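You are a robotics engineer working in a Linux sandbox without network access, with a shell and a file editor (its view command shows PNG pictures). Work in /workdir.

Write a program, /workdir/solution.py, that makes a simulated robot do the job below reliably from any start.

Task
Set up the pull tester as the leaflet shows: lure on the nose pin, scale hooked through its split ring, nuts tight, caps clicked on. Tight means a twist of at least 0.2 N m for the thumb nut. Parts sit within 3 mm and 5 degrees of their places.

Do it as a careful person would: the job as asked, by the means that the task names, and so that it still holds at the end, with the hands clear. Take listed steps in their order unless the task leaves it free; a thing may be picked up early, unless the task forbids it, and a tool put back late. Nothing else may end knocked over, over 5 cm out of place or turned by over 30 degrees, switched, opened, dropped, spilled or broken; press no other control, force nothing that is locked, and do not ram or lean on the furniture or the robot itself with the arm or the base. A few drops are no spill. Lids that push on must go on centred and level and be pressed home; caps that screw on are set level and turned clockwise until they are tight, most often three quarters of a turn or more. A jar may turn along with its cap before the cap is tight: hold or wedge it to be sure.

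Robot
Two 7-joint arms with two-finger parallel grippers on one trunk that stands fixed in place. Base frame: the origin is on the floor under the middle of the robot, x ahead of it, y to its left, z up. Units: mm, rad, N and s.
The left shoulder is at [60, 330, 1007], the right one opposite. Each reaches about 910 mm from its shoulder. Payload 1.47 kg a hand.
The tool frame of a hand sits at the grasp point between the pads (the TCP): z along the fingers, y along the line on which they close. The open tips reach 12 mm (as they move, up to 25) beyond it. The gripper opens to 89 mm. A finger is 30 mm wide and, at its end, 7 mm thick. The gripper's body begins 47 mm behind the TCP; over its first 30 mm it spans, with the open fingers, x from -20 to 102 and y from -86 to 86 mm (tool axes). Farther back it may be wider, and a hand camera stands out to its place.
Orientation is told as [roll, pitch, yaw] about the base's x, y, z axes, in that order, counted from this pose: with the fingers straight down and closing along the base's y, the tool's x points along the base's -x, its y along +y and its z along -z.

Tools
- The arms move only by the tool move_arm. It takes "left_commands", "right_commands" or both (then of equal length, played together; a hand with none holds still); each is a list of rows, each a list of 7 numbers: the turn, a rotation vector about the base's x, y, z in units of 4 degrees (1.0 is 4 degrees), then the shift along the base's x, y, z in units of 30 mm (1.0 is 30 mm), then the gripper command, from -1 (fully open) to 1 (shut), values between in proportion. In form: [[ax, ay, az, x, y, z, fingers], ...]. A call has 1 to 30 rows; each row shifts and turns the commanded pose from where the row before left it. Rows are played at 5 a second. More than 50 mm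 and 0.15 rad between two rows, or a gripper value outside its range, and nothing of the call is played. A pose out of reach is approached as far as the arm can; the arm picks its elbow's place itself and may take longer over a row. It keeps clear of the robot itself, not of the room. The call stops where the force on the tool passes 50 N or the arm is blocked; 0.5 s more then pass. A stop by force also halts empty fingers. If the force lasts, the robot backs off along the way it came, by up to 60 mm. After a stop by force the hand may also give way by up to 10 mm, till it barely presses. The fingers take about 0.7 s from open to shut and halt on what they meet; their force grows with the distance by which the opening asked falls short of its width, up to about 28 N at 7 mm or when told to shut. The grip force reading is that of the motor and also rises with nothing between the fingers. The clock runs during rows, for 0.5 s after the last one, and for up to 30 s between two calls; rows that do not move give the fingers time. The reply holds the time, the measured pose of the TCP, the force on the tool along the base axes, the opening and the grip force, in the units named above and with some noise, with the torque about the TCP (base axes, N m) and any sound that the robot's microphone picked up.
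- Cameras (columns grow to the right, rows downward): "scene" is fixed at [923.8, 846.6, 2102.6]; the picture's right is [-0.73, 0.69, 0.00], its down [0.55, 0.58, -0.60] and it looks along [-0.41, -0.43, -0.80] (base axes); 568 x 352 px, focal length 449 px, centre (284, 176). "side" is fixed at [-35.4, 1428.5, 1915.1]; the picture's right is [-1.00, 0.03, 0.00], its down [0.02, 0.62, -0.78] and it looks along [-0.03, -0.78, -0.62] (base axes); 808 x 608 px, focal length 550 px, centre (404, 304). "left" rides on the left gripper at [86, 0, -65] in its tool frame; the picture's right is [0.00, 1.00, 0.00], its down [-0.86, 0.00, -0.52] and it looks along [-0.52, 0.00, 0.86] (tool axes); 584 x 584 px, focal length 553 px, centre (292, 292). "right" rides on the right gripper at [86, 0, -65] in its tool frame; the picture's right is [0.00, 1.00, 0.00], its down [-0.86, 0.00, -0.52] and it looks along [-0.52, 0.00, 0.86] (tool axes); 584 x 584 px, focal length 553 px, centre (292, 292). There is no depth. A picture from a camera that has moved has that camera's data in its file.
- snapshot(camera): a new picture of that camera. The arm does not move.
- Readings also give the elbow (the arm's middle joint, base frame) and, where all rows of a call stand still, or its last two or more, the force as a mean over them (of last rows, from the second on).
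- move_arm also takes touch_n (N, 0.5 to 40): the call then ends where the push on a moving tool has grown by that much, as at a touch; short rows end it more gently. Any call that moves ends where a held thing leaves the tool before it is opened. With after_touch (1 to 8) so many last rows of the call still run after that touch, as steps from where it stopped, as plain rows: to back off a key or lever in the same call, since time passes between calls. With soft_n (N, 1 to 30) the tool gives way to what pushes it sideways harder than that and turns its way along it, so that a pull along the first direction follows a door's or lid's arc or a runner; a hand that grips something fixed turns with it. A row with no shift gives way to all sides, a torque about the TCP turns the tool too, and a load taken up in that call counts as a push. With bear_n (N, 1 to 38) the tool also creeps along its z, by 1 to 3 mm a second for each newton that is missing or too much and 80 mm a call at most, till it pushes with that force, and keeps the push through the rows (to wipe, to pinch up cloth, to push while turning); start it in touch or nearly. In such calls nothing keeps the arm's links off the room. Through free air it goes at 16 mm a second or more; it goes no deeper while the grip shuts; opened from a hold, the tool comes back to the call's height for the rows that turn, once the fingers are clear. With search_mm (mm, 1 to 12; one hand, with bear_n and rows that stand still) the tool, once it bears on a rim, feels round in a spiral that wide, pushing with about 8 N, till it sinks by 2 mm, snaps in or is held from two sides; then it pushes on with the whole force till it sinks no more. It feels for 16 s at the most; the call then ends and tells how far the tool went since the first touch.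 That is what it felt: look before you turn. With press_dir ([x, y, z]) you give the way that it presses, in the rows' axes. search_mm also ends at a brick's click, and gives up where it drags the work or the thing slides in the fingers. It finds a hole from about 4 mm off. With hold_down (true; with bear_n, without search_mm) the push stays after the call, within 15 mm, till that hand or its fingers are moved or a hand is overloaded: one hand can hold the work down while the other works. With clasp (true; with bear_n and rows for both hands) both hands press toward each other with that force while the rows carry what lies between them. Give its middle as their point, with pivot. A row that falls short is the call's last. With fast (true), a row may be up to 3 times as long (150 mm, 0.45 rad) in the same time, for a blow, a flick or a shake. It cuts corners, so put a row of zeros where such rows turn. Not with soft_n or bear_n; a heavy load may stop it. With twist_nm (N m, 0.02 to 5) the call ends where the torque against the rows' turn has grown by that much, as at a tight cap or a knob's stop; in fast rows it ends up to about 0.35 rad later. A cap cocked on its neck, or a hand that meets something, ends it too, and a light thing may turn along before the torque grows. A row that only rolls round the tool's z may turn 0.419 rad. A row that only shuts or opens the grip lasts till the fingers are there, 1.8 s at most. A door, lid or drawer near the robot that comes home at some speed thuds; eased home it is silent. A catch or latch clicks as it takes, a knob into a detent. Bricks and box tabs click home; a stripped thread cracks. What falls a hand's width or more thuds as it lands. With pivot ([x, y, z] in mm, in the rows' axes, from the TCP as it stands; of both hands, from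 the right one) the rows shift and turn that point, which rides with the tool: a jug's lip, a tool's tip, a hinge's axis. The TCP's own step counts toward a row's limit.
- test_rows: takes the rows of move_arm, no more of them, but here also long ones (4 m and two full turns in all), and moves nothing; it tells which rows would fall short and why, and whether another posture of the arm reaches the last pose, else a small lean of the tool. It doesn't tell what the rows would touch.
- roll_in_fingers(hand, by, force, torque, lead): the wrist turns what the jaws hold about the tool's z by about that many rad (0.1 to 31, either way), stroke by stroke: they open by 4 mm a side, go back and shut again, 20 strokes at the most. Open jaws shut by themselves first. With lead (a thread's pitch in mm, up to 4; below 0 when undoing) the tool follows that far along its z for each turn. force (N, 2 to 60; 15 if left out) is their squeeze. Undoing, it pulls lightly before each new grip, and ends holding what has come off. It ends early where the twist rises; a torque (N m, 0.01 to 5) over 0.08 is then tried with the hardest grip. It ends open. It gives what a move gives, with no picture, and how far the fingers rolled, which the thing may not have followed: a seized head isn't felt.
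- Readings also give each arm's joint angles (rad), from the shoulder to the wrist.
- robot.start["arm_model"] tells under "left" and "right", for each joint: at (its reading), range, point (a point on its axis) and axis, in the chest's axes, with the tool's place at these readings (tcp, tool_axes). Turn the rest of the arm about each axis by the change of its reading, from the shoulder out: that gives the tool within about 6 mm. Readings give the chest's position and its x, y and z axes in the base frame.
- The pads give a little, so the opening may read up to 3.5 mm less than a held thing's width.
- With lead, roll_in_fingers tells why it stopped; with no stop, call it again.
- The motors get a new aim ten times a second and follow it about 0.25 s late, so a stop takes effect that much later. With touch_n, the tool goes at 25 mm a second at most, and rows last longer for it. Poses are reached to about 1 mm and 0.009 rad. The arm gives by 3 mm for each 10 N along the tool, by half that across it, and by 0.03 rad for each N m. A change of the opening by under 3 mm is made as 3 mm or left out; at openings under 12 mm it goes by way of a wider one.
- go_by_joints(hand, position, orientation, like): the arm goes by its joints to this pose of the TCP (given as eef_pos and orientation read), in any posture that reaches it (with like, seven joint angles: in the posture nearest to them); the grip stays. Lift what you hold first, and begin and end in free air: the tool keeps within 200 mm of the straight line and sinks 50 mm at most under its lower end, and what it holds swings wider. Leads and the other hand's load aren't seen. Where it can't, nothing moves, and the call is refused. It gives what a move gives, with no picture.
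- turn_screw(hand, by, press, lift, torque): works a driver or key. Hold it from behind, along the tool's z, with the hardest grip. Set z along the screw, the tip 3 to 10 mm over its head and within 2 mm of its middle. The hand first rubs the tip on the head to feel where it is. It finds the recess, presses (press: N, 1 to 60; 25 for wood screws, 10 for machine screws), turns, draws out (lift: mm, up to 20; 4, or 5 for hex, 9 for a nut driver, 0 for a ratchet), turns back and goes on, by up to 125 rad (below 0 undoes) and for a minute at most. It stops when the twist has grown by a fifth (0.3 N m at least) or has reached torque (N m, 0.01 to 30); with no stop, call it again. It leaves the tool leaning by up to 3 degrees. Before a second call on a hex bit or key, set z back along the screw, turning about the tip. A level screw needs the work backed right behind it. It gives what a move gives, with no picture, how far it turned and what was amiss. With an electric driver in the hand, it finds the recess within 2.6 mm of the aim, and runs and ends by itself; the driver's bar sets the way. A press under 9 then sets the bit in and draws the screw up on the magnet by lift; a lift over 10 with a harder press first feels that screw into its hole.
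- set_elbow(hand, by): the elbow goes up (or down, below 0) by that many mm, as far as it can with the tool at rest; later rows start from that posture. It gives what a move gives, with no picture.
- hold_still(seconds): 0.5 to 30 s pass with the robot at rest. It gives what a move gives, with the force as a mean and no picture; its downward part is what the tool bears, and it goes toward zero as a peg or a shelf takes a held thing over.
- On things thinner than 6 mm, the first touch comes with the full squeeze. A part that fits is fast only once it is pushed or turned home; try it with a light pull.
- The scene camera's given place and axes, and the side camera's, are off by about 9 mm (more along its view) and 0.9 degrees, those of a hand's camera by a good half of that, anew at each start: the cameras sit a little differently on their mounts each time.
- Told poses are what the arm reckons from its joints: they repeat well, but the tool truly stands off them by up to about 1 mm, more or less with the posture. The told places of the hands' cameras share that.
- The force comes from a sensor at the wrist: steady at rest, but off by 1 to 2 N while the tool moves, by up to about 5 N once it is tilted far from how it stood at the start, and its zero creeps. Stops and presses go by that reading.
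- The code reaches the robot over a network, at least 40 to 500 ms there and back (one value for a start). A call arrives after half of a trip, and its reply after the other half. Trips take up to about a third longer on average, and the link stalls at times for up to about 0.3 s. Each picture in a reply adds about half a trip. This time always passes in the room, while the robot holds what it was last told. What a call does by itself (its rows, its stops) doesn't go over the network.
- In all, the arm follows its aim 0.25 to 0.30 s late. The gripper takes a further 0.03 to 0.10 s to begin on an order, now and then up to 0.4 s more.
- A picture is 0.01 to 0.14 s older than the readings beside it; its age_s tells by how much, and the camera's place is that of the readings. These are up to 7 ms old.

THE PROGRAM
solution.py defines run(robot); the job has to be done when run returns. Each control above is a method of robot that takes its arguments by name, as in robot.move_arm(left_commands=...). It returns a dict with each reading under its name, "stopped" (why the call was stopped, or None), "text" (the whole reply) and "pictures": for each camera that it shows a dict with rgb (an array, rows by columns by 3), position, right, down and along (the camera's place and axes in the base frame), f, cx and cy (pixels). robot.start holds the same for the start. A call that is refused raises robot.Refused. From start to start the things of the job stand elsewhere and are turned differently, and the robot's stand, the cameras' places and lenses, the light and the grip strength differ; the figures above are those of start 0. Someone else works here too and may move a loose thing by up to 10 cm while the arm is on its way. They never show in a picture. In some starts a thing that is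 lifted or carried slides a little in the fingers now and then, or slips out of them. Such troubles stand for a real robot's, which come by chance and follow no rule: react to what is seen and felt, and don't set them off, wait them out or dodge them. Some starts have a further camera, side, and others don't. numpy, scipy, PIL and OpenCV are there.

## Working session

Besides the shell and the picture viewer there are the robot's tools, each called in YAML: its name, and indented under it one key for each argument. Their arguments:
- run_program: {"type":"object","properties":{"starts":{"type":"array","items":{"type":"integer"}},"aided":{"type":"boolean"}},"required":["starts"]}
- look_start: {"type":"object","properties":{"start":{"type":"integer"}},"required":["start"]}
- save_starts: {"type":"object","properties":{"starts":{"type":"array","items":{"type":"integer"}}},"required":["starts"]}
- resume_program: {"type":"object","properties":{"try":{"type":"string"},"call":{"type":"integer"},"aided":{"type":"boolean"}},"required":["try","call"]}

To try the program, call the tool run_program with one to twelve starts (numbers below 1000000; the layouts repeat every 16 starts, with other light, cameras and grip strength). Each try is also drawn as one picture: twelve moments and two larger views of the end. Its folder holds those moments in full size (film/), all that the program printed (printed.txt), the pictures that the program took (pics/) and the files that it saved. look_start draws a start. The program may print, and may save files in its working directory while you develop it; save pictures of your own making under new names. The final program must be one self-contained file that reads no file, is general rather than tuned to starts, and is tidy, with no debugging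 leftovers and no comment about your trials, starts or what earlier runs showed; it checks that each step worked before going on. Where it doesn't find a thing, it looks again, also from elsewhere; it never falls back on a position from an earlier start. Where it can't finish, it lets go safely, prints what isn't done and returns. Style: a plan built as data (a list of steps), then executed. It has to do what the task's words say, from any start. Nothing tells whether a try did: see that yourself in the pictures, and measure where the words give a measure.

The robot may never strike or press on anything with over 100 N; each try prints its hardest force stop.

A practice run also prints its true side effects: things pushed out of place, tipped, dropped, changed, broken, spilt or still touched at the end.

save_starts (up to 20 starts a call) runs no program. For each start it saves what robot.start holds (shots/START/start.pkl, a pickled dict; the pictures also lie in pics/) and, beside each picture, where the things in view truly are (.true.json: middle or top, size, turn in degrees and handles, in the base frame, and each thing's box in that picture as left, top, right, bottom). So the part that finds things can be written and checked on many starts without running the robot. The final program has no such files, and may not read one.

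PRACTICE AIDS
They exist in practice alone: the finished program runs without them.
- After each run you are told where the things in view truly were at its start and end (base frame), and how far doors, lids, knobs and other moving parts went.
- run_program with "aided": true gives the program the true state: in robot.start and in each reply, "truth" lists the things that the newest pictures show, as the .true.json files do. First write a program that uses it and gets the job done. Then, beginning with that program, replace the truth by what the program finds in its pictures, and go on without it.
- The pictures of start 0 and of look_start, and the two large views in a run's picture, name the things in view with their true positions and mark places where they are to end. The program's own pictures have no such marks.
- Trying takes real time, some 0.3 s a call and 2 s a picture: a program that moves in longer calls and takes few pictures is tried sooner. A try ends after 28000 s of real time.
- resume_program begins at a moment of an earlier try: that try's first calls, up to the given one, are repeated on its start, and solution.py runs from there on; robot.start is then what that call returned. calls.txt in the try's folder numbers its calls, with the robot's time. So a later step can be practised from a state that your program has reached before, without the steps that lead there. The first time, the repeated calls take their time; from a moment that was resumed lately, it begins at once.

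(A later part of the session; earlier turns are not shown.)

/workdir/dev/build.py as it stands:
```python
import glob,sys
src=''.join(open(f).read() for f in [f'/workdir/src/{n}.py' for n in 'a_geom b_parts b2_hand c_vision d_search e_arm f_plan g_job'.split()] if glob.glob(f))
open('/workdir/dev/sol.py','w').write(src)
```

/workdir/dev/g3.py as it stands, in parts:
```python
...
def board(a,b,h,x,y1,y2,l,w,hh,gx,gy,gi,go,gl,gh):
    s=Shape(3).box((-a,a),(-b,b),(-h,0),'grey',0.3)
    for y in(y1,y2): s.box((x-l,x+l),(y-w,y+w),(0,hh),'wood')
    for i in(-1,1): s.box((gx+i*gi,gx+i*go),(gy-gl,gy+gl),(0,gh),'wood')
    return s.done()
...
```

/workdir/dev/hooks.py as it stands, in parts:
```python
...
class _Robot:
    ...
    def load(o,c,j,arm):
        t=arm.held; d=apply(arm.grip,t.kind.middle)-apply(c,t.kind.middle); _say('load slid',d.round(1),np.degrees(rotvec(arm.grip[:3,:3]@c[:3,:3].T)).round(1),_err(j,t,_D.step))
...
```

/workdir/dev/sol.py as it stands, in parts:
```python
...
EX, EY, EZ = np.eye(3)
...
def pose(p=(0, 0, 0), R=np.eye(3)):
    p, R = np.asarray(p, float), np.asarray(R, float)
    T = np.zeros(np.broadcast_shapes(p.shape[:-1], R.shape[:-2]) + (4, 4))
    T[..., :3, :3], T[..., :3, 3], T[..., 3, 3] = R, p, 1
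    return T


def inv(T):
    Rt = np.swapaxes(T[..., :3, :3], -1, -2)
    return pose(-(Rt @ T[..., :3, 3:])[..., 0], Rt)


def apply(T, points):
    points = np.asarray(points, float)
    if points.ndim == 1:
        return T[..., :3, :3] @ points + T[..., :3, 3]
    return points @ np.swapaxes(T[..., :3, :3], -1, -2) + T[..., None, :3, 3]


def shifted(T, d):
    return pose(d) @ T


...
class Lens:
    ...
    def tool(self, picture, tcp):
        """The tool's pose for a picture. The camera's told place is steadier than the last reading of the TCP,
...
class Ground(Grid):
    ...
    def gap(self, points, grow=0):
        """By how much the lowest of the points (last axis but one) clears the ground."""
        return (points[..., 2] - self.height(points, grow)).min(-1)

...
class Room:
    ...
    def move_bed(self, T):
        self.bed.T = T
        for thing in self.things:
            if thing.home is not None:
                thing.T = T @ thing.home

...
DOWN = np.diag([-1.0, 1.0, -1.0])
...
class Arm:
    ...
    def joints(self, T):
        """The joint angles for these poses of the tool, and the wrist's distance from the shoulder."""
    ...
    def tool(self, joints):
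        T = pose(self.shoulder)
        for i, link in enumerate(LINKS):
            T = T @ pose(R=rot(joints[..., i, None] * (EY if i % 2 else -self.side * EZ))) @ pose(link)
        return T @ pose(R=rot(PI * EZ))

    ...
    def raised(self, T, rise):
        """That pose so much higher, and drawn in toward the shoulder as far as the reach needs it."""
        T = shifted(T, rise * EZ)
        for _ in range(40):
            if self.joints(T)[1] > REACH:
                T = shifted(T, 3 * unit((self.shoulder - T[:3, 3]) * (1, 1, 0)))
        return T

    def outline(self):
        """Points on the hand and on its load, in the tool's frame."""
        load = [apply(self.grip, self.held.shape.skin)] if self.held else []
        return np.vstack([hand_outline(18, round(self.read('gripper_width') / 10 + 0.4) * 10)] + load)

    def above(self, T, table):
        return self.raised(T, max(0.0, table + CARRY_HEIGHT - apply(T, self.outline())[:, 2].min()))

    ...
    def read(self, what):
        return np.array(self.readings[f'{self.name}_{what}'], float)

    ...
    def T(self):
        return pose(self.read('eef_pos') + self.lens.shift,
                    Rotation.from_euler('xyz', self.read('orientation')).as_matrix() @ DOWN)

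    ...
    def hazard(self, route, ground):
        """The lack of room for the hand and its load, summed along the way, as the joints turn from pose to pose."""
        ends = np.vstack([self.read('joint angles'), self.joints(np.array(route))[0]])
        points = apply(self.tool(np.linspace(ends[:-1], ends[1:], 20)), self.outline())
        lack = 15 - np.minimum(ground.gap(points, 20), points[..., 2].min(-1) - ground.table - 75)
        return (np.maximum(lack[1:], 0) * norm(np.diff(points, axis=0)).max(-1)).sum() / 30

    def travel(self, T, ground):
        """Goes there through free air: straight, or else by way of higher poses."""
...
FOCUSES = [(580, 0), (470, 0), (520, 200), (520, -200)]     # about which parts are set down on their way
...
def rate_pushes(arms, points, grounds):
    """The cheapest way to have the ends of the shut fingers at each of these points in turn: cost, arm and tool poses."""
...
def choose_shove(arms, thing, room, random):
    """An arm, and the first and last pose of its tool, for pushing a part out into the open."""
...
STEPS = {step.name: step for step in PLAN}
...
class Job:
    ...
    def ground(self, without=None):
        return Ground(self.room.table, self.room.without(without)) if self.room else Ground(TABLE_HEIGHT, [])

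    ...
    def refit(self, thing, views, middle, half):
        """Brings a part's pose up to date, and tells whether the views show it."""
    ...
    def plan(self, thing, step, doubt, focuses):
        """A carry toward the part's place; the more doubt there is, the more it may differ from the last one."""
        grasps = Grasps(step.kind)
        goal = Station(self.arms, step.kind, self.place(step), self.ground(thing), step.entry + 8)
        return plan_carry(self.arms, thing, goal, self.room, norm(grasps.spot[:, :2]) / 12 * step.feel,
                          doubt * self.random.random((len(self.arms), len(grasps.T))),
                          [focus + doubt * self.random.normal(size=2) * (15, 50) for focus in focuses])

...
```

```bash
cd /workdir && cat dev/rp.py dev/hooks.py dev/mk.py dev/x
```

```text
"""offline replay helpers"""
from off import *
import sol,mk,glob
exec(open('/workdir/dev/hooks.py').read().split('def _event')[0])
class Run:
    def __init__(s,run,upto=10**9):
        if isinstance(run,int): run=os.path.basename(glob.glob('/workdir/runs/%03d_*'%run)[0])
        s.V={}; s.E=[]
        for e in mk.events(run):
            if e['what']=='view':
                s.V[e['n']]=e
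                if e['n']>upto: break
            else: s.E.append(e)
        if 'tool' not in next(iter(s.V.values())):
            for k,l in zip(('left','right'),s.E[-1]['state']['lens']):
                b=np.array(l[3]); W=[s.V[n] for n in sorted(s.V) if s.V[n]['arm']==k]
                R=np.array([np.stack([w['pic'][x] for x in('right','down','along')],1)@CAMERA[:3,:3].T for w in W])
                A=np.concatenate([R,np.tile(np.eye(3),(len(R),1,1))],2); x=np.linalg.lstsq(A[:len(b)].reshape(-1,6),b.ravel(),rcond=None)[0]
                for w,r,a in zip(W,R,A): u,_,vt=np.linalg.svd(r); w['tool']=pose(w['pic']['position']-r@CAMERA[:3,3]-a@x,u@vt)
    def ev(s,what,n,i=0): return [e for e in s.E if e['what']==what and e['state']['n']==n][i]
    def job(s,e):
        class R: Refused=KeyError; start={'chest position':np.array([0,0,1006.9])}
        j=Job(R); _restore(j,e['state']); _D.truth=e['truth']; s.j=j; return j
    def view(s,n,j=None):
        e=s.V[n]; j=j or s.j; rgb=cv2.imdecode(e['png'],1)
        v=View(dict(e['pic'],rgb=rgb),j.arms[e['arm']=='right'].lens,e['tool'],e['w']); v.rgb=rgb; v.n=n; v.truth=e['truth']; return v
    def load(s,what,n,i=0):
        e=s.ev(what,n,i); j=s.job(e); V=[s.view(k) for k in e.get('views',[])]
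        return e,j,V,(j.room.things[e['thing']] if 'thing' in e else None)
cmp=_cmp; D=_D
def show(ims,f='/tmp/o.png',cols=3):
    while len(ims)%cols and len(ims)>cols: ims=ims+[ims[0]*0]
    cv2.imwrite(f,np.vstack([np.hstack(ims[i:i+cols]) for i in range(0,len(ims),cols)]))
def recal(run,upto=10**9):
    """run with the current calibration; returns r, redo"""
    import t9
    r=Run(run,upto); f='/tmp/cal_%s.pkl'%run
    if not os.path.exists(f):
        j,_,_=t9.survey(r,False); pickle.dump(([a.lens for a in j.arms],j.room.table),open(f,'wb'))
    lens,table=pickle.load(open(f,'rb'))
    def redo(what,n,i=0):
        e=r.ev(what,n,i); j=r.job(e)
        for a,l in zip(j.arms,lens): a.lens=l
        j.room.bed.T[2,3]=table+24; j.room.board.T[2,3]=table+10; j.room.table=table
        V=[r.view(k) for k in e['views']]; j.refit_bed(V); D.truth=list({(t['name'],tuple(t['centre'])):t for v in V for t in v.truth}.values())
        return e,j,V,j.room.things[e['thing']]
    return r,redo


# ===== development hooks =====
import pickle as _pk, time as _tm, sys as _sys, os as _os, traceback as _tb
np.set_printoptions(precision=2, suppress=True, linewidth=200); cv2.setNumThreads(1)
_NAMES={'lure cradle':CRADLE,'striped pike lure':LURE,'clamp bridge':BRIDGE,'pull lever':LEVER,'brass spring scale':SCALE,'grooved guard post':POST,'amber guard':GUARD,'thumb nut':NUT,'pivot cap':PIVOT_CAP,'peg cap':PEG_CAP,'pull tester bed':BED,'tester board':BOARD,'pull tester leaflet':LEAFLET}
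_KINDS={k.name:k for k in _NAMES.values()}
class _D: step=None; drop=[]; log=None; n=0; t=0; truth=[]; job=None; views=[]; events=[]; depth=0; sb=0; failed=0; t0=_tm.time()
def _say(*a):
    _D.log.write('%d %.0fs %.0fc '%(_D.n,_D.t,_tm.process_time())+' '*_D.depth+' '.join(map(str,a))+'\n'); _D.log.flush()
def _cmp(th):
    h=th.shape.hull; c=apply(th.T,(h.max(0)+h.min(0))/2); L=[t for t in _D.truth if _NAMES.get(t['name']) is th.kind]
    tilt=np.degrees(np.arccos(np.clip(th.T[2,2],-1,1))); s='%s at %s tilt %.1f'%(th.kind.name,c.round(1),tilt)
    if not L: return s
    t=min(L,key=lambda t:norm(c-t['centre'])); ax=th.T[:3,1]; dy=(np.degrees(np.arctan2(-ax[1],-ax[0]))-t['yaw']+180)%360-180
    if len(th.kind.spins) in(2,4): dy=(dy+90)%180-90
    if th.kind.sheet: tilt=min(tilt,180-tilt); t=dict(t,tilt=min(t["tilt"],180-t["tilt"]))
    if th.kind.round or t['tilt']>60: dy=0
    d=c-t['centre']; bad=norm(d)>2.2 or abs(tilt-t['tilt'])>4 or abs(dy)>3
    return s+' /%s err %s dyaw %.0f'%(t['tilt'],d.round(1),dy)+(' BAD' if bad else '')
class _Robot:
    def __init__(s,r): s.r=r; s.start=r.start; s.Refused=r.Refused
    def __getattr__(s,name):
        def f(**k):
            if _D.t>_MAXT+150 or _tm.time()-_D.t0>_MAXREAL: raise SystemError('dev: out of time')
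            try: out=getattr(s.r,name)(**k)
            except s.r.Refused as e: _say('REFUSED',name,e); raise
            _D.n+=1; _D.t=out.get('time',_D.t)
            if name=='snapshot':
                _D.truth=out.get('truth') or []; _D.pic=out['pictures'][k['camera']]
            else:
                h=k.get('hand') or ('left' if 'left_commands' in k else 'right'); opt={a:b for a,b in k.items() if a in('touch_n','bear_n','twist_nm')}
                extra=' / '.join(l for l in out['text'].split('\n') if not l.startswith(('left','right','chest','time')))
                _D.calls.write('%d %s %s %s n%d %s %s %s F%s M%s w%s %s %s\n'%(_D.n,_D.t,name[:2],h[0],len(k.get(h+'_commands',[])),opt or '',out[h+'_eef_pos'],out[h+'_orientation'],out[h+'_contact_force'],out[h+'_ft_torque'],out[h+'_gripper_width'],out[h+'_finger_force'],extra[:330])); _D.calls.flush()
                if 'bear_n' in k or any(w in extra.lower() for w in('click','thud','crack','sound','hear','micro')) or (out['stopped'] and not opt): _say('  >',extra[:260])
            return out
        return f
def _state(job):
    r=job.room
    return dict(n=_D.n,lens=[(a.lens.mount.copy(),a.lens.shift.copy(),a.lens.grey,(a.lens.matrix.copy(),a.lens.vector.copy()),a.opening) for a in job.arms],tight=set(job.fitted),fast=r and [(t.caught,t.fast) for t in r.things],
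      things=r and [(t.kind.name,t.T.copy(),t.home) for t in r.things],bare=r and np.packbits(r.bare),table=r and r.table,
      parts={k:r.things.index(t) for k,t in job.parts.items() if t in r.things})
def _restore(job,s):
    for a,(m,sh,g,b,o) in zip(job.arms,s['lens']): a.lens.mount,a.lens.shift,a.lens.grey,a.opening=m.copy(),sh.copy(),g,o; a.lens.matrix,a.lens.vector=b if type(b) is tuple else (a.lens.matrix,a.lens.vector)
    th=[Thing(_KINDS[k],T.copy()) for k,T,_ in s['things']]
    for t,(_,_,h) in zip(th,s['things']): t.home=h
    job.room=r=Room(th[0],th[1]); r.things=th; r.table=s['table']; r.bare=np.unpackbits(s['bare'])[:r.bare.size].reshape(r.bare.shape)>0
    job.parts={k:th[i] for k,i in s['parts'].items()}; job.fitted=set(s['tight'])
    for t,f in zip(th,s.get('fast',[])): t.caught,t.fast=f
def _event(what,**k):
    _pk.dump(dict(what=what,state=_state(_D.job),truth=_D.truth,**k),_D.ev); _D.ev.flush()
def _wrap(cls,name,before=None,after=None):
    f=getattr(cls,name) if cls else globals()[name]
    def g(*a,**k):
        c=before(*a,**k) if before else None
        out=f(*a,**k)
        if after: after(out,c,*a,**k)
        return out
    setattr(cls,name,g) if cls else globals().__setitem__(name,g)
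def _looked(v,c,arm):
    v.n=_D.n; p=_D.pic
    _pk.dump(dict(what='view',n=_D.n,arm=arm.name,pic={k:x for k,x in p.items() if k!='rgb'},png=cv2.imencode('.png',np.ascontiguousarray(p['rgb']))[1],tool=v.told@inv(CAMERA),w=float(arm.read('gripper_width')),truth=_D.truth),_D.ev); _D.ev.flush()
def _lean(T): return np.degrees(np.arccos(np.clip(-T[2,2],-1,1)))*np.sign(T[2,0]+1e-6)
def _err(job,th,step):
    g=job.place(step,th.T); return 'off %s %s'%((th.middle-apply(g,th.kind.middle)).round(1),np.degrees(offset(g,th.T)[3:]).round(1))
def _install():
    _wrap(Arm,'look',after=_looked)
    _wrap(Job,'survey',after=lambda o,c,j:[_say('lens',[np.r_[a.lens.mount[:3],a.lens.mount[3:]*1e3,a.lens.shift].round(1) for a in j.arms],'bed',j.room.bed.T[:3,3],'missing',[k.name for k in j.missing()])])
    _wrap(Job,'gather',before=lambda j,v,*a,**k:(j.missing() and _event('gather',views=[x.n for x in v],args=a),len(j.room.things))[1],after=lambda o,c,j,*a,**k:[_say('found',_cmp(t) if a[1:] else '%s %s'%(t.kind.name,t.middle.round()),'%.1f/%.2f'%(t.odds,t.borne)) for t in j.room.things[c:]])
    def step0(j,s): _D.step=s; _event('step',step=s.name); _say('=====',s.name)
    _wrap(Job,'carry_out',before=step0)
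    _wrap(Job,'refit',before=lambda j,t,v,m,h:(_event('refit',thing=j.room.things.index(t),views=[x.n for x in v],args=(m,h)),t.middle)[1],after=lambda o,c,j,t,*a:_say('refit',_cmp(t),'moved %.1f'%norm(t.middle-c)) if o else _say('LOST',t.kind.name,c.round()))
    _wrap(Job,'refit_bed',before=lambda j,v:j.room.bed.T.copy(),after=lambda o,c,j,v:norm(offset(c,j.room.bed.T)*[1,1,1,0,0,150])>.6 and _say('bed moved',offset(c,j.room.bed.T)[[0,1,2,5]]*[1,1,1,57],'now',j.room.bed.T[:3,3]))
    _wrap(Job,'locate',after=lambda t,c,j,s:norm(t.middle-apply(j.place(s),t.kind.middle))<20 and _say('sits?',_err(j,t,s)))
    _wrap(None,'plan_carry',before=lambda a,t,*r:_event('plan',thing=_D.job.room.things.index(t),step=_D.step.name),after=lambda c,_,a,t,*r:_say('carry',c.arm.name,'w',c.width,'lean %.0f>%.0f'%(_lean(c.tool),_lean(c.end@c.grasp)),'tip',apply(c.grasp,fingertip(c.width)*EZ).round(1),'last' if c.last else 'via %s tilt %.0f'%(c.end[:3,3].round(),np.degrees(np.arccos(np.clip(c.end[2,2],-1,1))))))
    _wrap(Twister,'__init__',after=lambda _,c,o,*a:_say('strokes',o.arm.name,'lean %.0f'%_lean(o.grasp),'span %.0f'%np.degrees(o.span),'tip',apply(o.grasp,fingertip(25)*EZ).round(1)))
    _wrap(Twister,'stroke',after=lambda o,c,t,b,m:(o[1] or m>.3) and _say('stroke %.2f'%m,'%.2f'%o[0],o[1]))
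    _wrap(Twister,'test',after=lambda o,c,t:_say('test %.2f'%o))
    _wrap(Job,'press',before=lambda j,c,s:_say('PRESS'))
    _wrap(Job,'find_bed',before=lambda j:_say('FIND BED'),after=lambda o,c,j:_say('bed now',_cmp(j.room.bed)))
    _wrap(Job,'slide',before=lambda j,*a:_say('SLIDE'))
    _wrap(Job,'sweep',before=lambda j,*a:j.room and _say('SWEEP',[k.name for k in j.missing()]))
    _wrap(None,'choose_shove',before=lambda a,t,*r:_event('shove',thing=_D.job.room.things.index(t),step=_D.step.name),after=lambda o,c,*a:_say('SHOVE',o[0].name,'lean %.0f'%_lean(o[1][0]),o[1][:,:3,3].round().tolist()))
    _wrap(Job,'recheck',before=lambda j,t,v:_event('recheck',thing=j.room.things.index(t),views=[x.n for x in v]),after=lambda o,c,j,t,v:t not in j.room.things and _say('FORGOT',_cmp(t)))
    rise=Job.rise
    def rise2(j,arm):
        rise(j,arm)
        if arm.held and _D.step.name in _D.drop: _D.drop.remove(_D.step.name); _say('DEV DROP'); arm.fingers(89); arm.fingers(0)
    Job.rise=rise2
    _wrap(None,'confirm',before=lambda t,v,r:(_event('confirm',thing=r.things.index(t),views=[x.n for x in t.views+[v]]),t.T.copy())[1],after=lambda o,c,t,*a:(not o or norm(t.T[:3,3]-c[:3,3])>.7) and _say('confirm',o,(t.T[:3,3]-c[:3,3]).round(1)))
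    _wrap(None,'find_in_hand',before=lambda v,t,o:_event('hand',thing=_D.job.room.things.index(t),views=[v.n],step=_D.step.name))
    def load(o,c,j,arm):
        t=arm.held; d=apply(arm.grip,t.kind.middle)-apply(c,t.kind.middle); _say('load slid',d.round(1),np.degrees(rotvec(arm.grip[:3,:3]@c[:3,:3].T)).round(1),_err(j,t,_D.step))
    _wrap(Job,'check_load',before=lambda j,a:a.grip.copy(),after=load)
    init=Setback.__init__
    def sb(s,*a): _say('SETBACK',*a); _D.sb+=not isinstance(s,Slip); init(s,*a)
    Setback.__init__=sb
    loc=Job.locate
    def loc2(j,s):
        if _D.sb>=_MAXSB: raise Impasse('dev: too many setbacks')
        if _D.t>_MAXT: raise Impasse('dev: time')
        return loc(j,s)
    Job.locate=loc2
    co=Job.carry_out
    def co2(j,s):
        outer=(_D.step,_D.sb); _D.sb=0; _D.depth+=1
        try: co(j,s)
        except Impasse as e:
            _say('FAILED',s.name,e); _D.failed+=1
            if _D.failed>=3 or s.name in('cradle','lever'): raise
        finally: _D.step,_D.sb=outer; _D.depth-=1
    Job.carry_out=co2
_run=run
def run(robot):
    _D.log=open('mylog.txt','w'); _D.calls=open('mycalls.txt','w'); _D.ev=open('events.pkl','wb'); _install()
    init=Job.__init__
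    def new(s,r):
        init(s,r); _D.job=s
        if _RESUME:
            st=_pk.loads(_RESUME); _restore(s,st); _D.n=st['n']; s.survey=lambda:None
            del PLAN[:[x.name for x in PLAN].index(st['step'])]
    Job.__init__=new
    _say('cwd',_os.getcwd(),robot.start['left_eef_pos'])
    skip=_SKIP.get(round(float(robot.start['left_eef_pos'][0]),1),_SKIP.get(0,()))
    PLAN[:]=[x for x in PLAN if x.name not in skip]
    _D.drop=list(_DROP.get(round(float(robot.start['left_eef_pos'][0]),1),()))
    try: _run(_Robot(robot))
    except Exception: _say(_tb.format_exc()); raise
    _say('END')
_RESUME=None; _MAXSB=3; _MAXT=1500; _MAXREAL=2400; _SKIP={}; _DROP={}
"""mk.py [final | RUN STEP]: writes solution.py"""
import os,sys,pickle; sys.path.insert(0,'/workdir/dev'); import build
def events(run):
    f=open(f'/workdir/runs/{run}/events.pkl','rb')
    while True:
        try: yield pickle.load(f)
        except Exception: return
if __name__=='__main__':
    src=build.src
    if sys.argv[1:]!=['final']: src+=open('/workdir/dev/hooks.py').read()
    src+=os.environ.get('X','')+'\n' if os.environ.get('X') else ''
    if len(sys.argv)>2:
        e=[e for e in events(sys.argv[1]) if e['what']=='step' and e['step']==sys.argv[2]][0]; st=dict(e['state'],step=sys.argv[2])
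        src+='_RESUME=%r\n'%pickle.dumps(st); print('resume at call',st['n'])
    open('/workdir/solution.py','w').write(src); compile(src,'solution.py','exec')
#!/bin/bash
# x [timeout] < script
cd /workdir/dev; f=$(mktemp /tmp/xXXXX.py); (echo "import sys; sys.path.insert(0,'/workdir/dev')"; echo "from rp import *"; cat) > $f; timeout ${1:-500} python3 $f; rm $f
```

```bash
cd /workdir && python3 dev/build.py && grep -n -E "^(51[0-9]|52[0-9]|74[0-9]) " runs/015_start44/mycalls.txt | cut -c1-190; sed -n 1,200p runs/015_start44/mylog.txt | awk '$1>500' | cut -c1-170 | head -90
```

```text
431:511 1051.2 go r n0  [780.7, -163.8, 934.5] [-0.089, 0.957, 2.082] F[-0.4, -0.2, -0.2] M[0.01, -0.07, 0.1] w88.9 0.1 
432:512 1053.3 go r n0  [780.6, -163.9, 886.0] [-0.087, 0.957, 2.082] F[0.0, -0.1, -0.1] M[0.01, -0.03, 0.06] w88.9 0.0 
433:513 1055.2 mo r n1  [780.7, -164.0, 884.7] [-0.087, 0.956, 2.084] F[0.0, -0.2, -0.1] M[0.01, -0.04, 0.06] w88.9 0.0 
434:514 1058.3 mo r n2 {'touch_n': 6} [780.3, -163.4, 829.3] [-0.099, 0.96, 2.072] F[-0.3, -0.5, -0.2] M[0.03, -0.05, 0.11] w88.9 0.0 
435:516 1060.5 mo r n1  [780.3, -163.4, 829.5] [-0.099, 0.96, 2.072] F[-0.3, -0.5, -0.1] M[0.04, -0.05, 0.12] w36.4 0.2 
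436:517 1063.5 mo r n10 {'touch_n': 5} [780.3, -163.4, 798.9] [-0.148, 0.955, 2.032] F[-0.2, -0.2, 0.1] M[0.04, -0.02, 0.08] w36.4 0.1 
437:518 1064.8 mo r n1  [780.4, -163.6, 799.0] [-0.156, 0.948, 2.026] F[0.0, -0.7, -0.1] M[-0.01, -0.08, 0.12] w28.1 24.1 
438:519 1068.0 mo r n10  [780.6, -163.1, 910.1] [-0.147, 0.951, 2.035] F[-0.3, -0.2, -1.3] M[0.04, -0.03, 0.08] w28.1 24.1 
439:520 1070.3 go r n0  [659.9, -162.4, 1040.5] [-0.148, 0.951, 2.034] F[0.2, -0.1, -1.4] M[0.03, 0.01, 0.03] w28.1 23.6 
440:521 1077.5 mo r n30  [593.5, 1.8, 969.5] [-0.456, 0.482, -2.173] F[0.7, 0.7, -1.0] M[-0.17, 0.06, 0.05] w28.1 23.9 
441:522 1080.2 mo r n8  [636.8, 24.6, 1024.9] [-0.002, 1.046, -1.581] F[0.2, -0.1, -0.7] M[-0.13, 0.03, 0.04] w28.1 23.4 
442:523 1082.7 go r n0  [754.8, 26.3, 895.9] [0.0, 1.047, -1.578] F[0.5, 0.0, -0.7] M[-0.13, 0.04, 0.08] w28.1 23.7 
443:524 1083.8 mo r n1  [755.0, 25.8, 895.9] [0.0, 1.047, -1.579] F[0.4, -0.1, -0.9] M[-0.12, 0.03, 0.06] w28.1 23.7 
444:525 1086.8 mo r n2 {'touch_n': 6} [755.6, 26.1, 843.3] [0.0, 1.047, -1.579] F[0.2, 0.1, -0.6] M[-0.15, 0.03, 0.04] w28.1 23.9 
445:527 1089.0 mo r n1 {'touch_n': 6} [755.8, 24.9, 842.1] [0.004, 1.023, -1.563] F[0.1, 0.2, -0.7] M[-0.15, 0.02, 0.03] w28.1 23.5 
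446:528 1092.3 mo r n12 {'touch_n': 4} [754.9, 25.3, 819.7] [0.018, 1.028, -1.56] F[-0.1, -0.4, 1.4] M[0.06, 0.05, 0.06] w28.1 23.8 
447:529 1093.5 mo r n1  [754.8, 25.3, 819.7] [0.018, 1.028, -1.56] F[0.2, 0.0, 2.3] M[0.06, 0.06, 0.05] w28.1 23.9 
612:740 1531.6 mo r n3 {'touch_n': 6} [544.1, 50.6, 798.9] [-0.004, 0.7, 2.938] F[0.1, 0.1, 0.2] M[-0.04, 0.02, 0.0] w88.9 0.1 
613:742 1533.7 mo r n1  [543.9, 50.5, 798.9] [-0.004, 0.7, 2.938] F[0.1, 0.2, 0.2] M[-0.05, 0.02, 0.0] w78.1 0.1 
614:743 1536.7 mo r n10 {'touch_n': 5} [543.3, 50.4, 767.1] [-0.004, 0.7, 2.938] F[0.2, 0.2, 0.0] M[-0.06, 0.02, -0.01] w78.1 0.0 
615:744 1538.6 mo r n1  [543.3, 50.4, 767.2] [-0.006, 0.7, 2.938] F[0.1, 0.1, 0.1] M[-0.05, 0.01, 0.0] w68.8 23.5 
616:745 1541.5 mo r n10  [543.1, 49.2, 885.0] [0.003, 0.702, 2.945] F[-0.1, 0.0, -0.3] M[-0.05, -0.01, 0.01] w68.8 23.7 
617:746 1545.7 mo r n30  [604.9, 100.3, 901.6] [0.674, 0.349, -2.103] F[0.2, 0.1, -0.2] M[-0.04, -0.02, 0.01] w58.0 0.0 heard: thud / stopped in row 13 (right hand): the held thing left the 
618:747 1547.8 mo r n6  [605.0, 99.6, 926.7] [0.674, 0.349, -2.103] F[0.2, 0.3, -0.3] M[-0.07, 0.0, -0.02] w0.0 19.5 
619:748 1549.5 mo r n1  [605.0, 99.8, 926.7] [0.674, 0.349, -2.103] F[0.1, 0.3, -0.2] M[-0.07, -0.02, -0.02] w77.8 0.1 
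620:749 1551.7 mo r n6  [594.7, 110.8, 947.1] [0.673, 0.351, -2.103] F[0.3, 0.0, 0.0] M[-0.03, 0.03, 0.0] w77.8 0.1 
502 1026s 127c  refit pivot cap at [785.7  13.1 784.6] tilt 1.0 /0 err [ 0.7  0.1 -0.4] dyaw 0 moved 0.9
502 1026s 127c  sits? off [ 0.1 -0.1  0. ] [ 1.   0.1 -0. ]
502 1026s 127c  ===== scale
510 1042s 131c  refit scale at [ 821.  -219.3  762.3] tilt 5.9 /6 err [ 0.  -0.3  1.3] dyaw -0 moved 0.3
510 1042s 133c  carry right w 28 lean 55>60 tip [  0.  -45.4  22.7] last
515 1058s 134c  confirm True [-0.2  0.5 -0.5]
520 1070s 134c  REFUSED go_by_joints it found no way there; nothing moved
526 1087s 135c  bed moved [-0.53 -0.53 -0.04  0.17] now [755.86 142.82 764.52]
526 1087s 135c  load slid [-0.7  0.1  1.1] [0.2 1.  0.2] off [ 0.6  1.5 24.3] [ 1.2  0.3 -0.2]
530 1094s 136c  load slid [0.3 0.  0. ] [-0.   0.7 -0. ] off [-0.1  0.5 -0.3] [ 0.8 -0.3 -0. ]
539 1108s 139c  refit scale at [756.1  96.4 787.2] tilt 0.1 /0 err [ 0.1  0.4 -0.8] dyaw 0 moved 1.0
539 1108s 139c  sits? off [ 0.7 -0.1  0.5] [ 0.   0.1 -0.7]
539 1108s 139c  ===== peg cap
546 1120s 141c  refit peg cap at [530.9  20.1 747.9] tilt 0.0 /0 err [-0.1  0.1 -0.1] dyaw 0 moved 0.6
546 1120s 141c  FORGOT guard at [619.4  -4.5 781.2] tilt 0.2 /90 err [ 39.4 -47.5  29.2] dyaw 0 BAD
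546 1120s 141c  FORGOT post at [625.  140.2 780. ] tilt 0.0 /90 err [-33.    6.2  22. ] dyaw 0 BAD
546 1120s 142c  found guard at [580.   42.7 751.6] tilt 90.1 /90 err [ 0.  -0.3 -0.4] dyaw 0 1.6/0.68
546 1120s 142c  found post at [657.9 133.  758.2] tilt 90.0 /90 err [-0.1 -1.   0.2] dyaw 0 1.6/0.73
546 1120s 143c  carry left w 19 lean -20>-20 tip [9.8 0.  9.4] last
552 1138s 144c  confirm False [-0.2  0.1 -0.2]
552 1138s 144c  SETBACK the peg cap is no longer where it was
561 1154s 145c  LOST peg cap [531.  20. 747.]
564 1158s 147c  refit peg cap at [522.9 119.  747.8] tilt 0.0 /0 err [-0.1 -0.  -0.2] dyaw 0 moved 99.0
570 1168s 149c  refit peg cap at [522.7 118.9 748.2] tilt 0.0 /0 err [-0.3 -0.1  0.2] dyaw 0 moved 0.4
570 1168s 149c   ===== lever
577 1180s 152c   refit lever at [729.7  12.  784.5] tilt 0.7 /0 err [ 0.7  0.  -0.5] dyaw -0 moved 0.5
577 1180s 152c   sits? off [ 0.3 -0.2 -0.9] [0.1 0.7 0.1]
577 1180s 152c   ===== scale
583 1190s 155c   refit scale at [756.   96.8 787.9] tilt 0.0 /0 err [ 0.   0.8 -0.1] dyaw 0 moved 0.7
583 1190s 155c   sits? off [ 0.4 -0.2  1.2] [ 0.   0.  -0.7]
589 1202s 157c  refit peg cap at [523.1 119.1 747.9] tilt 0.0 /0 err [ 0.1  0.1 -0.1] dyaw 0 moved 0.5
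589 1202s 158c  carry left w 19 lean 30>30 tip [-9.3  0.  10.8] last
593 1212s 159c  confirm True [-0.6 -0.1 -0.4]
601 1228s 160c  load slid [-0.2 -0.2 -0.2] [0.  0.3 0. ] off [-0.7  0.3 18.7] [0.  0.3 0. ]
605 1234s 160c  load slid [ 0.4 -0.  -0.3] [0.1 0.3 0.1] off [-0.2 -0.4  2.1] [-0.4  0.2  0. ]
606 1238s 160c    > heard: snap / stopped in row 9 (left hand): the force on the tool changed by as much as was asked; the commanded pose now lies on the row's line, as f
615 1251s 163c  refit peg cap at [755.6  11.8 804.2] tilt 1.0 /0 err [ 0.6 -0.2  0.2] dyaw 0 moved 0.6
615 1251s 163c  sits? off [-0.4 -0.4  0.9] [-0.6  0.7  0. ]
615 1251s 163c  ===== left post
621 1263s 166c  refit post at [657.9 134.2 758.1] tilt 89.9 /90 err [-0.1  0.2  0.1] dyaw 0 moved 0.3
621 1263s 175c  carry left w 15.8 lean 0>0 tip [ 3.  0. 34.] via [540. -70. 748.] tilt 90
633 1301s 177c  load slid [-0.5  0.   0.2] [ 0.1 -0.1  0. ] off [-180.2 -242.8  -26.6] [-69.3  69.3  69.4]
644 1319s 179c  refit post at [541.3 -40.  748.2] tilt 90.0 /90 err [0.3 1.  0.2] dyaw 0 moved 1.2
644 1319s 180c  carry right w 15.8 lean -30>60 tip [-3.8  0.  36.2] last
658 1356s 182c  bed moved [-0.68 -0.47 -0.   -0.01] now [754.99 142.59 764.53]
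658 1356s 182c  load slid [-0.3  0.2  0.2] [-0.  -0.1  0.3] off [ 0.5 -0.3 20.8] [ 0.3  0.  -0.2]
662 1362s 182c  load slid [-0.1 -0.   0.1] [-0.1 -0.   0.1] off [ 0.  -0.3 -0.4] [-0.2 -0.1  0.2]
672 1379s 187c  refit post at [719.2 201.5 793.9] tilt 0.0 /0 err [-0.8 -0.5 -0.1] dyaw 0 moved 0.3
672 1379s 187c  sits? off [-0.1 -0.7 -0.5] [ 0.  -0.   0.3]
672 1379s 187c  ===== right post
679 1393s 189c  refit post at [ 554.9 -264.1  747.7] tilt 90.0 /90 err [-0.1 -0.1 -0.3] dyaw 0 moved 0.5
679 1393s 197c  carry right w 15.8 lean -40>50 tip [-7.6  0.  27.3] via [540. -20. 740.] tilt 0
692 1434s 198c  load slid [-0.2  0.2  0. ] [ 0.  -0.6  0. ] off [-178.9 -147.7   -4.1] [  0.5   0.7 -89.9]
702 1452s 201c  refit post at [539.7 -19.1 770. ] tilt 0.1 /0 err [-0.3 -0.1  0. ] dyaw 0 moved 1.8
702 1452s 202c  carry left w 15.8 lean 10>10 tip [-0.8  0.  29.3] last
716 1484s 204c  bed moved [ 0.72  0.49 -0.02 -0.05] now [755.87 143.29 764.41]
716 1484s 204c  load slid [ 0.  -0.2  0.1] [-0.3  0.1 -0.5] off [-0.7 -0.1 20.6] [0.2 0.1 0.6]
720 1490s 204c  load slid [-0.1 -0.1  0.1] [ 0.2 -0.1 -0.2] off [-0.3  0.8 -0.6] [-0.3  0.1  0.3]
729 1504s 208c  refit post at [719.7 128.6 794.1] tilt 0.1 /0 err [-0.3  0.6  0.1] dyaw 1 moved 0.5
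729 1504s 208c  sits? off [ 0.   0.7 -0.4] [-0.1 -0.  -0.1]
729 1504s 208c  ===== guard
735 1516s 211c  refit guard at [580.5  43.  751.7] tilt 90.0 /90 err [ 0.5 -0.  -0.3] dyaw 0 moved 0.6
735 1516s 211c  carry right w 68.8 lean 40>-50 tip [-2.5  0.  56.1] last
745 1542s 213c  REFUSED go_by_joints it found no way there; nothing moved
746 1546s 213c    > heard: thud / stopped in row 13 (right hand): the held thing left the tool; the commanded pose is now the measured one
746 1546s 213c  SETBACK the arm was stopped on its way
747 1548s 213c  SETBACK the guard slipped out of the fingers
756 1561s 215c  bed moved [-0.4  -0.47 -0.01  0.07] now [755.36 142.66 764.45]
756 1561s 216c  refit guard at [637.5  92.3 751.9] tilt 90.0 /90 err [-0.5  0.3 -0.1] dyaw 0 moved 155.6
762 1571s 219c  refit guard at [637.7  92.6 751.9] tilt 90.0 /90 err [-0.3  0.6 -0.1] dyaw 0 moved 0.4
762 1571s 219c   ===== left post
768 1582s 224c   refit post at [719.5 201.5 794. ] tilt 0.1 /0 err [-0.5 -0.5  0. ] dyaw -1 moved 0.2
768 1582s 224c   sits? off [-0.1 -0.6 -0.4] [ 0.   0.1 -0.8]
768 1582s 224c   ===== right post
774 1594s 229c   refit post at [719.4 128.3 794.1] tilt 0.0 /0 err [-0.6  0.3  0.1] dyaw 1 moved 0.1
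774 1594s 229c   sits? off [-0.   0.7 -0.4] [ 0.   0.  -0.3]
781 1608s 232c  refit guard at [637.8  92.4 751.5] tilt 90.0 /90 err [-0.2  0.4 -0.5] dyaw 0 moved 0.5
781 1608s 232c  SETBACK no grasp fits the guard where it lies
788 1620s 234c  refit guard at [637.8  92.6 751.7] tilt 90.0 /90 err [-0.2  0.6 -0.3] dyaw 0 moved 0.3
788 1620s 235c  SETBACK no grasp fits the guard where it lies
794 1629s 237c  refit guard at [638.   92.5 751.9] tilt 90.0 /90 err [-0.   0.5 -0.1] dyaw 0 moved 0.3
794 1629s 237c  SETBACK the guard can be neither gripped nor pushed free
800 1638s 239c  refit guard at [638.1  92.5 751.8] tilt 90.0 /90 err [ 0.1  0.5 -0.2] dyaw 0 moved 0.1
800 1638s 239c   ===== left post
806 1647s 243c   refit post at [719.7 201.7 793.9] tilt 0.0 /0 err [-0.3 -0.3 -0.1] dyaw -0 moved 0.1
806 1647s 243c   sits? off [-0.1 -0.6 -0.5] [ 0.  -0.  -0.1]
806 1647s 243c   ===== right post
812 1657s 246c   refit post at [719.5 128.2 793.8] tilt 0.1 /0 err [-0.5  0.2 -0.2] dyaw 1 moved 0.2
812 1657s 247c   sits? off [-0.   0.7 -0.5] [0.1 0.1 0.2]
818 1669s 249c  refit guard at [637.9  92.7 751.5] tilt 90.0 /90 err [-0.1  0.7 -0.5] dyaw 0 moved 0.4
```

```bash
cd /workdir && ./dev/x 300 <<'EOF'
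import time
r=Run('015_start44')
def T_of(p,o): return pose(np.array(p,float),Rotation.from_euler('xyz',o).as_matrix()@DOWN)
for n,A,B,w in ((510,T_of([780.6,-163.1,910.1],[-0.147,0.951,2.035]),T_of([754.8,26.3,895.9],[0,1.047,-1.578]),28.1),
              (735,T_of([543.1,49.2,885.0],[0.003,0.702,2.945]),None,68.8)):
    e,j,V,th=r.load('plan',n)
    for a in j.arms:
        a.readings[a.name+'_joint angles']=a.joints(A)[0]; a.readings[a.name+'_gripper_width']=w
    arm=j.arms[1]
    arm.readings['right_eef_pos']=A[:3,3]-arm.lens.shift; arm.readings['right_orientation']=Rotation.from_matrix(A[:3,:3]@DOWN).as_euler('xyz')
    step=STEPS[e['step']]
    c=j.plan(th,step,0,FOCUSES)
    print(c.arm.name,c.width,c.last,c.tool[:3,3])
    arm.held=th; arm.grip=inv(c.grasp)
    if B is None:
        B=arm.above(arm.raised(c.end@c.grasp,54),j.room.table)
    g=j.ground(th)
    stops=[]
    arm.swing_to=lambda T:stops.append(T); arm.stay=lambda:None
    t=time.process_time(); arm.travel(B,g); print('cpu',time.process_time()-t,'direct hazard',arm.hazard([B],g),'route',arm.hazard(stops,g))
    for s in stops: print(s[:3,3].round(),arm.joints(s)[0])
    ends=np.vstack([arm.read('joint angles'),arm.joints(np.array(stops))[0]])
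    P=apply(arm.tool(np.linspace(ends[:-1],ends[1:],20)),arm.outline()); print('lowest',P[...,2].min(), 'gap',g.gap(P,5).min())
EOF
./dev/x 400 <<'EOF'
r=Run('015_start44')
for n in (781,788,794,818):
    e,j,V,th=r.load('refit',n)
    for a in j.arms:
        a.readings[a.name+'_gripper_width']=89
    j.refit(th,V,*e['args']); print(n,cmp(th))
    try:
        c=j.plan(th,STEPS['guard'],0,FOCUSES); print(c.arm.name,c.width,c.last)
    except Setback as s: print('SB',s)
    try:
        print(choose_shove(j.arms,th,j.room,j.random)[1][:,:3,3].round())
    except Setback as s: print('SB',s)
EOF
```

```text
right 28 True [ 781.52 -163.2   799.18]
cpu 0.314044279 direct hazard 2778.749190332723 route 0.0
[ 751. -136. 1120.] [ 0.41  0.6   0.    0.98 -0.5   1.19  1.01]
[ 737.  -72. 1092.] [0.35 0.65 0.   0.91 0.04 1.19 0.08]
[ 731.   -9. 1122.] [ 0.3   0.7   0.    0.84  0.59  1.19 -0.85]
[755.  26. 896.] [ 0.24  1.15  0.    0.78  1.13  1.19 -1.77]
lowest 854.9998973167093 gap 62.85082202684998
right 68.8 True [544.04  50.4  768.57]
cpu 0.2559045580000001 direct hazard 0.0 route 0.0
[703. 165. 924.] [ 0.76  0.94  0.    1.04 -0.96  0.7  -1.76]
lowest 837.6144362787597 gap 25.78903393353994
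781 guard at [637.8  92.4 752.2] tilt 90.1 /90 err [-0.2  0.4  0.2] dyaw 0
left 68.8 False
[[610.  44. 777.]
 [627.  74. 777.]]
788 guard at [637.8  92.6 752.2] tilt 90.0 /90 err [-0.2  0.6  0.2] dyaw 0
left 68.8 False
[[610.  44. 777.]
 [627.  74. 777.]]
794 guard at [638.   92.5 752.2] tilt 90.0 /90 err [-0.   0.5  0.2] dyaw 0
left 68.8 False
[[610.  44. 777.]
 [627.  74. 777.]]
818 guard at [637.9  92.7 752.2] tilt 90.0 /90 err [-0.1  0.7  0.2] dyaw 0
left 68.8 False
[[610.  44. 777.]
 [627.  74. 777.]]
```

```bash
cd /workdir && ./dev/x 500 <<'EOF'
r=Run('015_start45')
e=[e for e in r.E if e['what']=='step'][-1]
j=r.job(e); room=j.room
print([ (t.kind.name,t.home is not None) for t in room.things])
B0=room.bed.T.copy(); board0=room.board.T.copy(); leaf0=room.things[2].T.copy()
for bx in (700,705,755,765):
  for by in (-165,-100,-50,0,50,100,150):
    d=np.array([bx,by,B0[2,3]])-B0[:3,3]
    room.move_bed(shifted(B0,d)); room.board.T=shifted(board0,d); room.things[2].T=shifted(leaf0,d)
    out=[]
    for name in ('pivot cap','peg cap'):
        cap=j.parts[name]; top=apply(cap.T,cap.shape.hull[:,2].max()*EZ)
        c,a,(tool,)=rate_pushes(j.arms,top[None],[j.ground(cap)])
        out.append('%.1f %s %.0f'%(c,a.name,np.degrees(np.arccos(-tool[2,2]))))
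    print(bx,by,out)
EOF
```

```text
[('board', False), ('bed', False), ('leaflet', False), ('cradle', True), ('scale', True), ('lever', True), ('lure', True), ('guard', True), ('post', True), ('thumb nut', True), ('thumb nut', True), ('peg cap', True), ('pivot cap', True), ('bridge', True), ('post', True)]
700 -165 ['0.0 right 9', '-0.0 right nan']
700 -100 ['0.0 right 9', '-0.0 right nan']
700 -50 ['0.0 right 9', '-0.0 right nan']
700 0 ['0.0 right 9', '-0.0 right nan']
700 50 ['0.1 right 17', '0.3 right nan']
700 100 ['0.1 right 17', '0.1 right 9']
700 150 ['0.1 left 17', '0.1 left 17']
705 -165 ['0.0 right 9', '-0.0 right nan']
705 -100 ['0.0 right 9', '-0.0 right nan']
705 -50 ['0.0 right 9', '-0.0 right nan']
705 0 ['0.0 right 9', '-0.0 right nan']
705 50 ['0.1 right 17', '0.4 right nan']
705 100 ['0.1 right 17', '0.1 left 17']
705 150 ['0.1 left 17', '0.1 left 17']
755 -165 ['0.1 right 17', '0.0 right 9']
755 -100 ['0.1 right 17', '0.0 right 9']
755 -50 ['0.1 right 17', '0.1 right 17']
755 0 ['0.3 right 17', '0.1 right 17']
755 50 ['0.3 right 26', '0.1 right 17']
755 100 ['0.4 right 26', '0.3 right 26']
755 150 ['0.5 left 26', '0.3 left 26']
765 -165 ['0.1 right 17', '0.0 right 9']
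765 -100 ['0.1 right 17', '0.1 right 17']
765 -50 ['0.2 right 17', '0.1 right 17']
765 0 ['0.3 right 26', '0.1 right 17']
765 50 ['0.3 right 26', '0.2 right 17']
765 100 ['0.6 right 34', '0.3 right 26']
765 150 ['0.5 left 34', '0.3 left 26']/tmp/xOuIW.py:16: RuntimeWarning: invalid value encountered in arccos
  out.append('%.1f %s %.0f'%(c,a.name,np.degrees(np.arccos(-tool[2,2]))))
```

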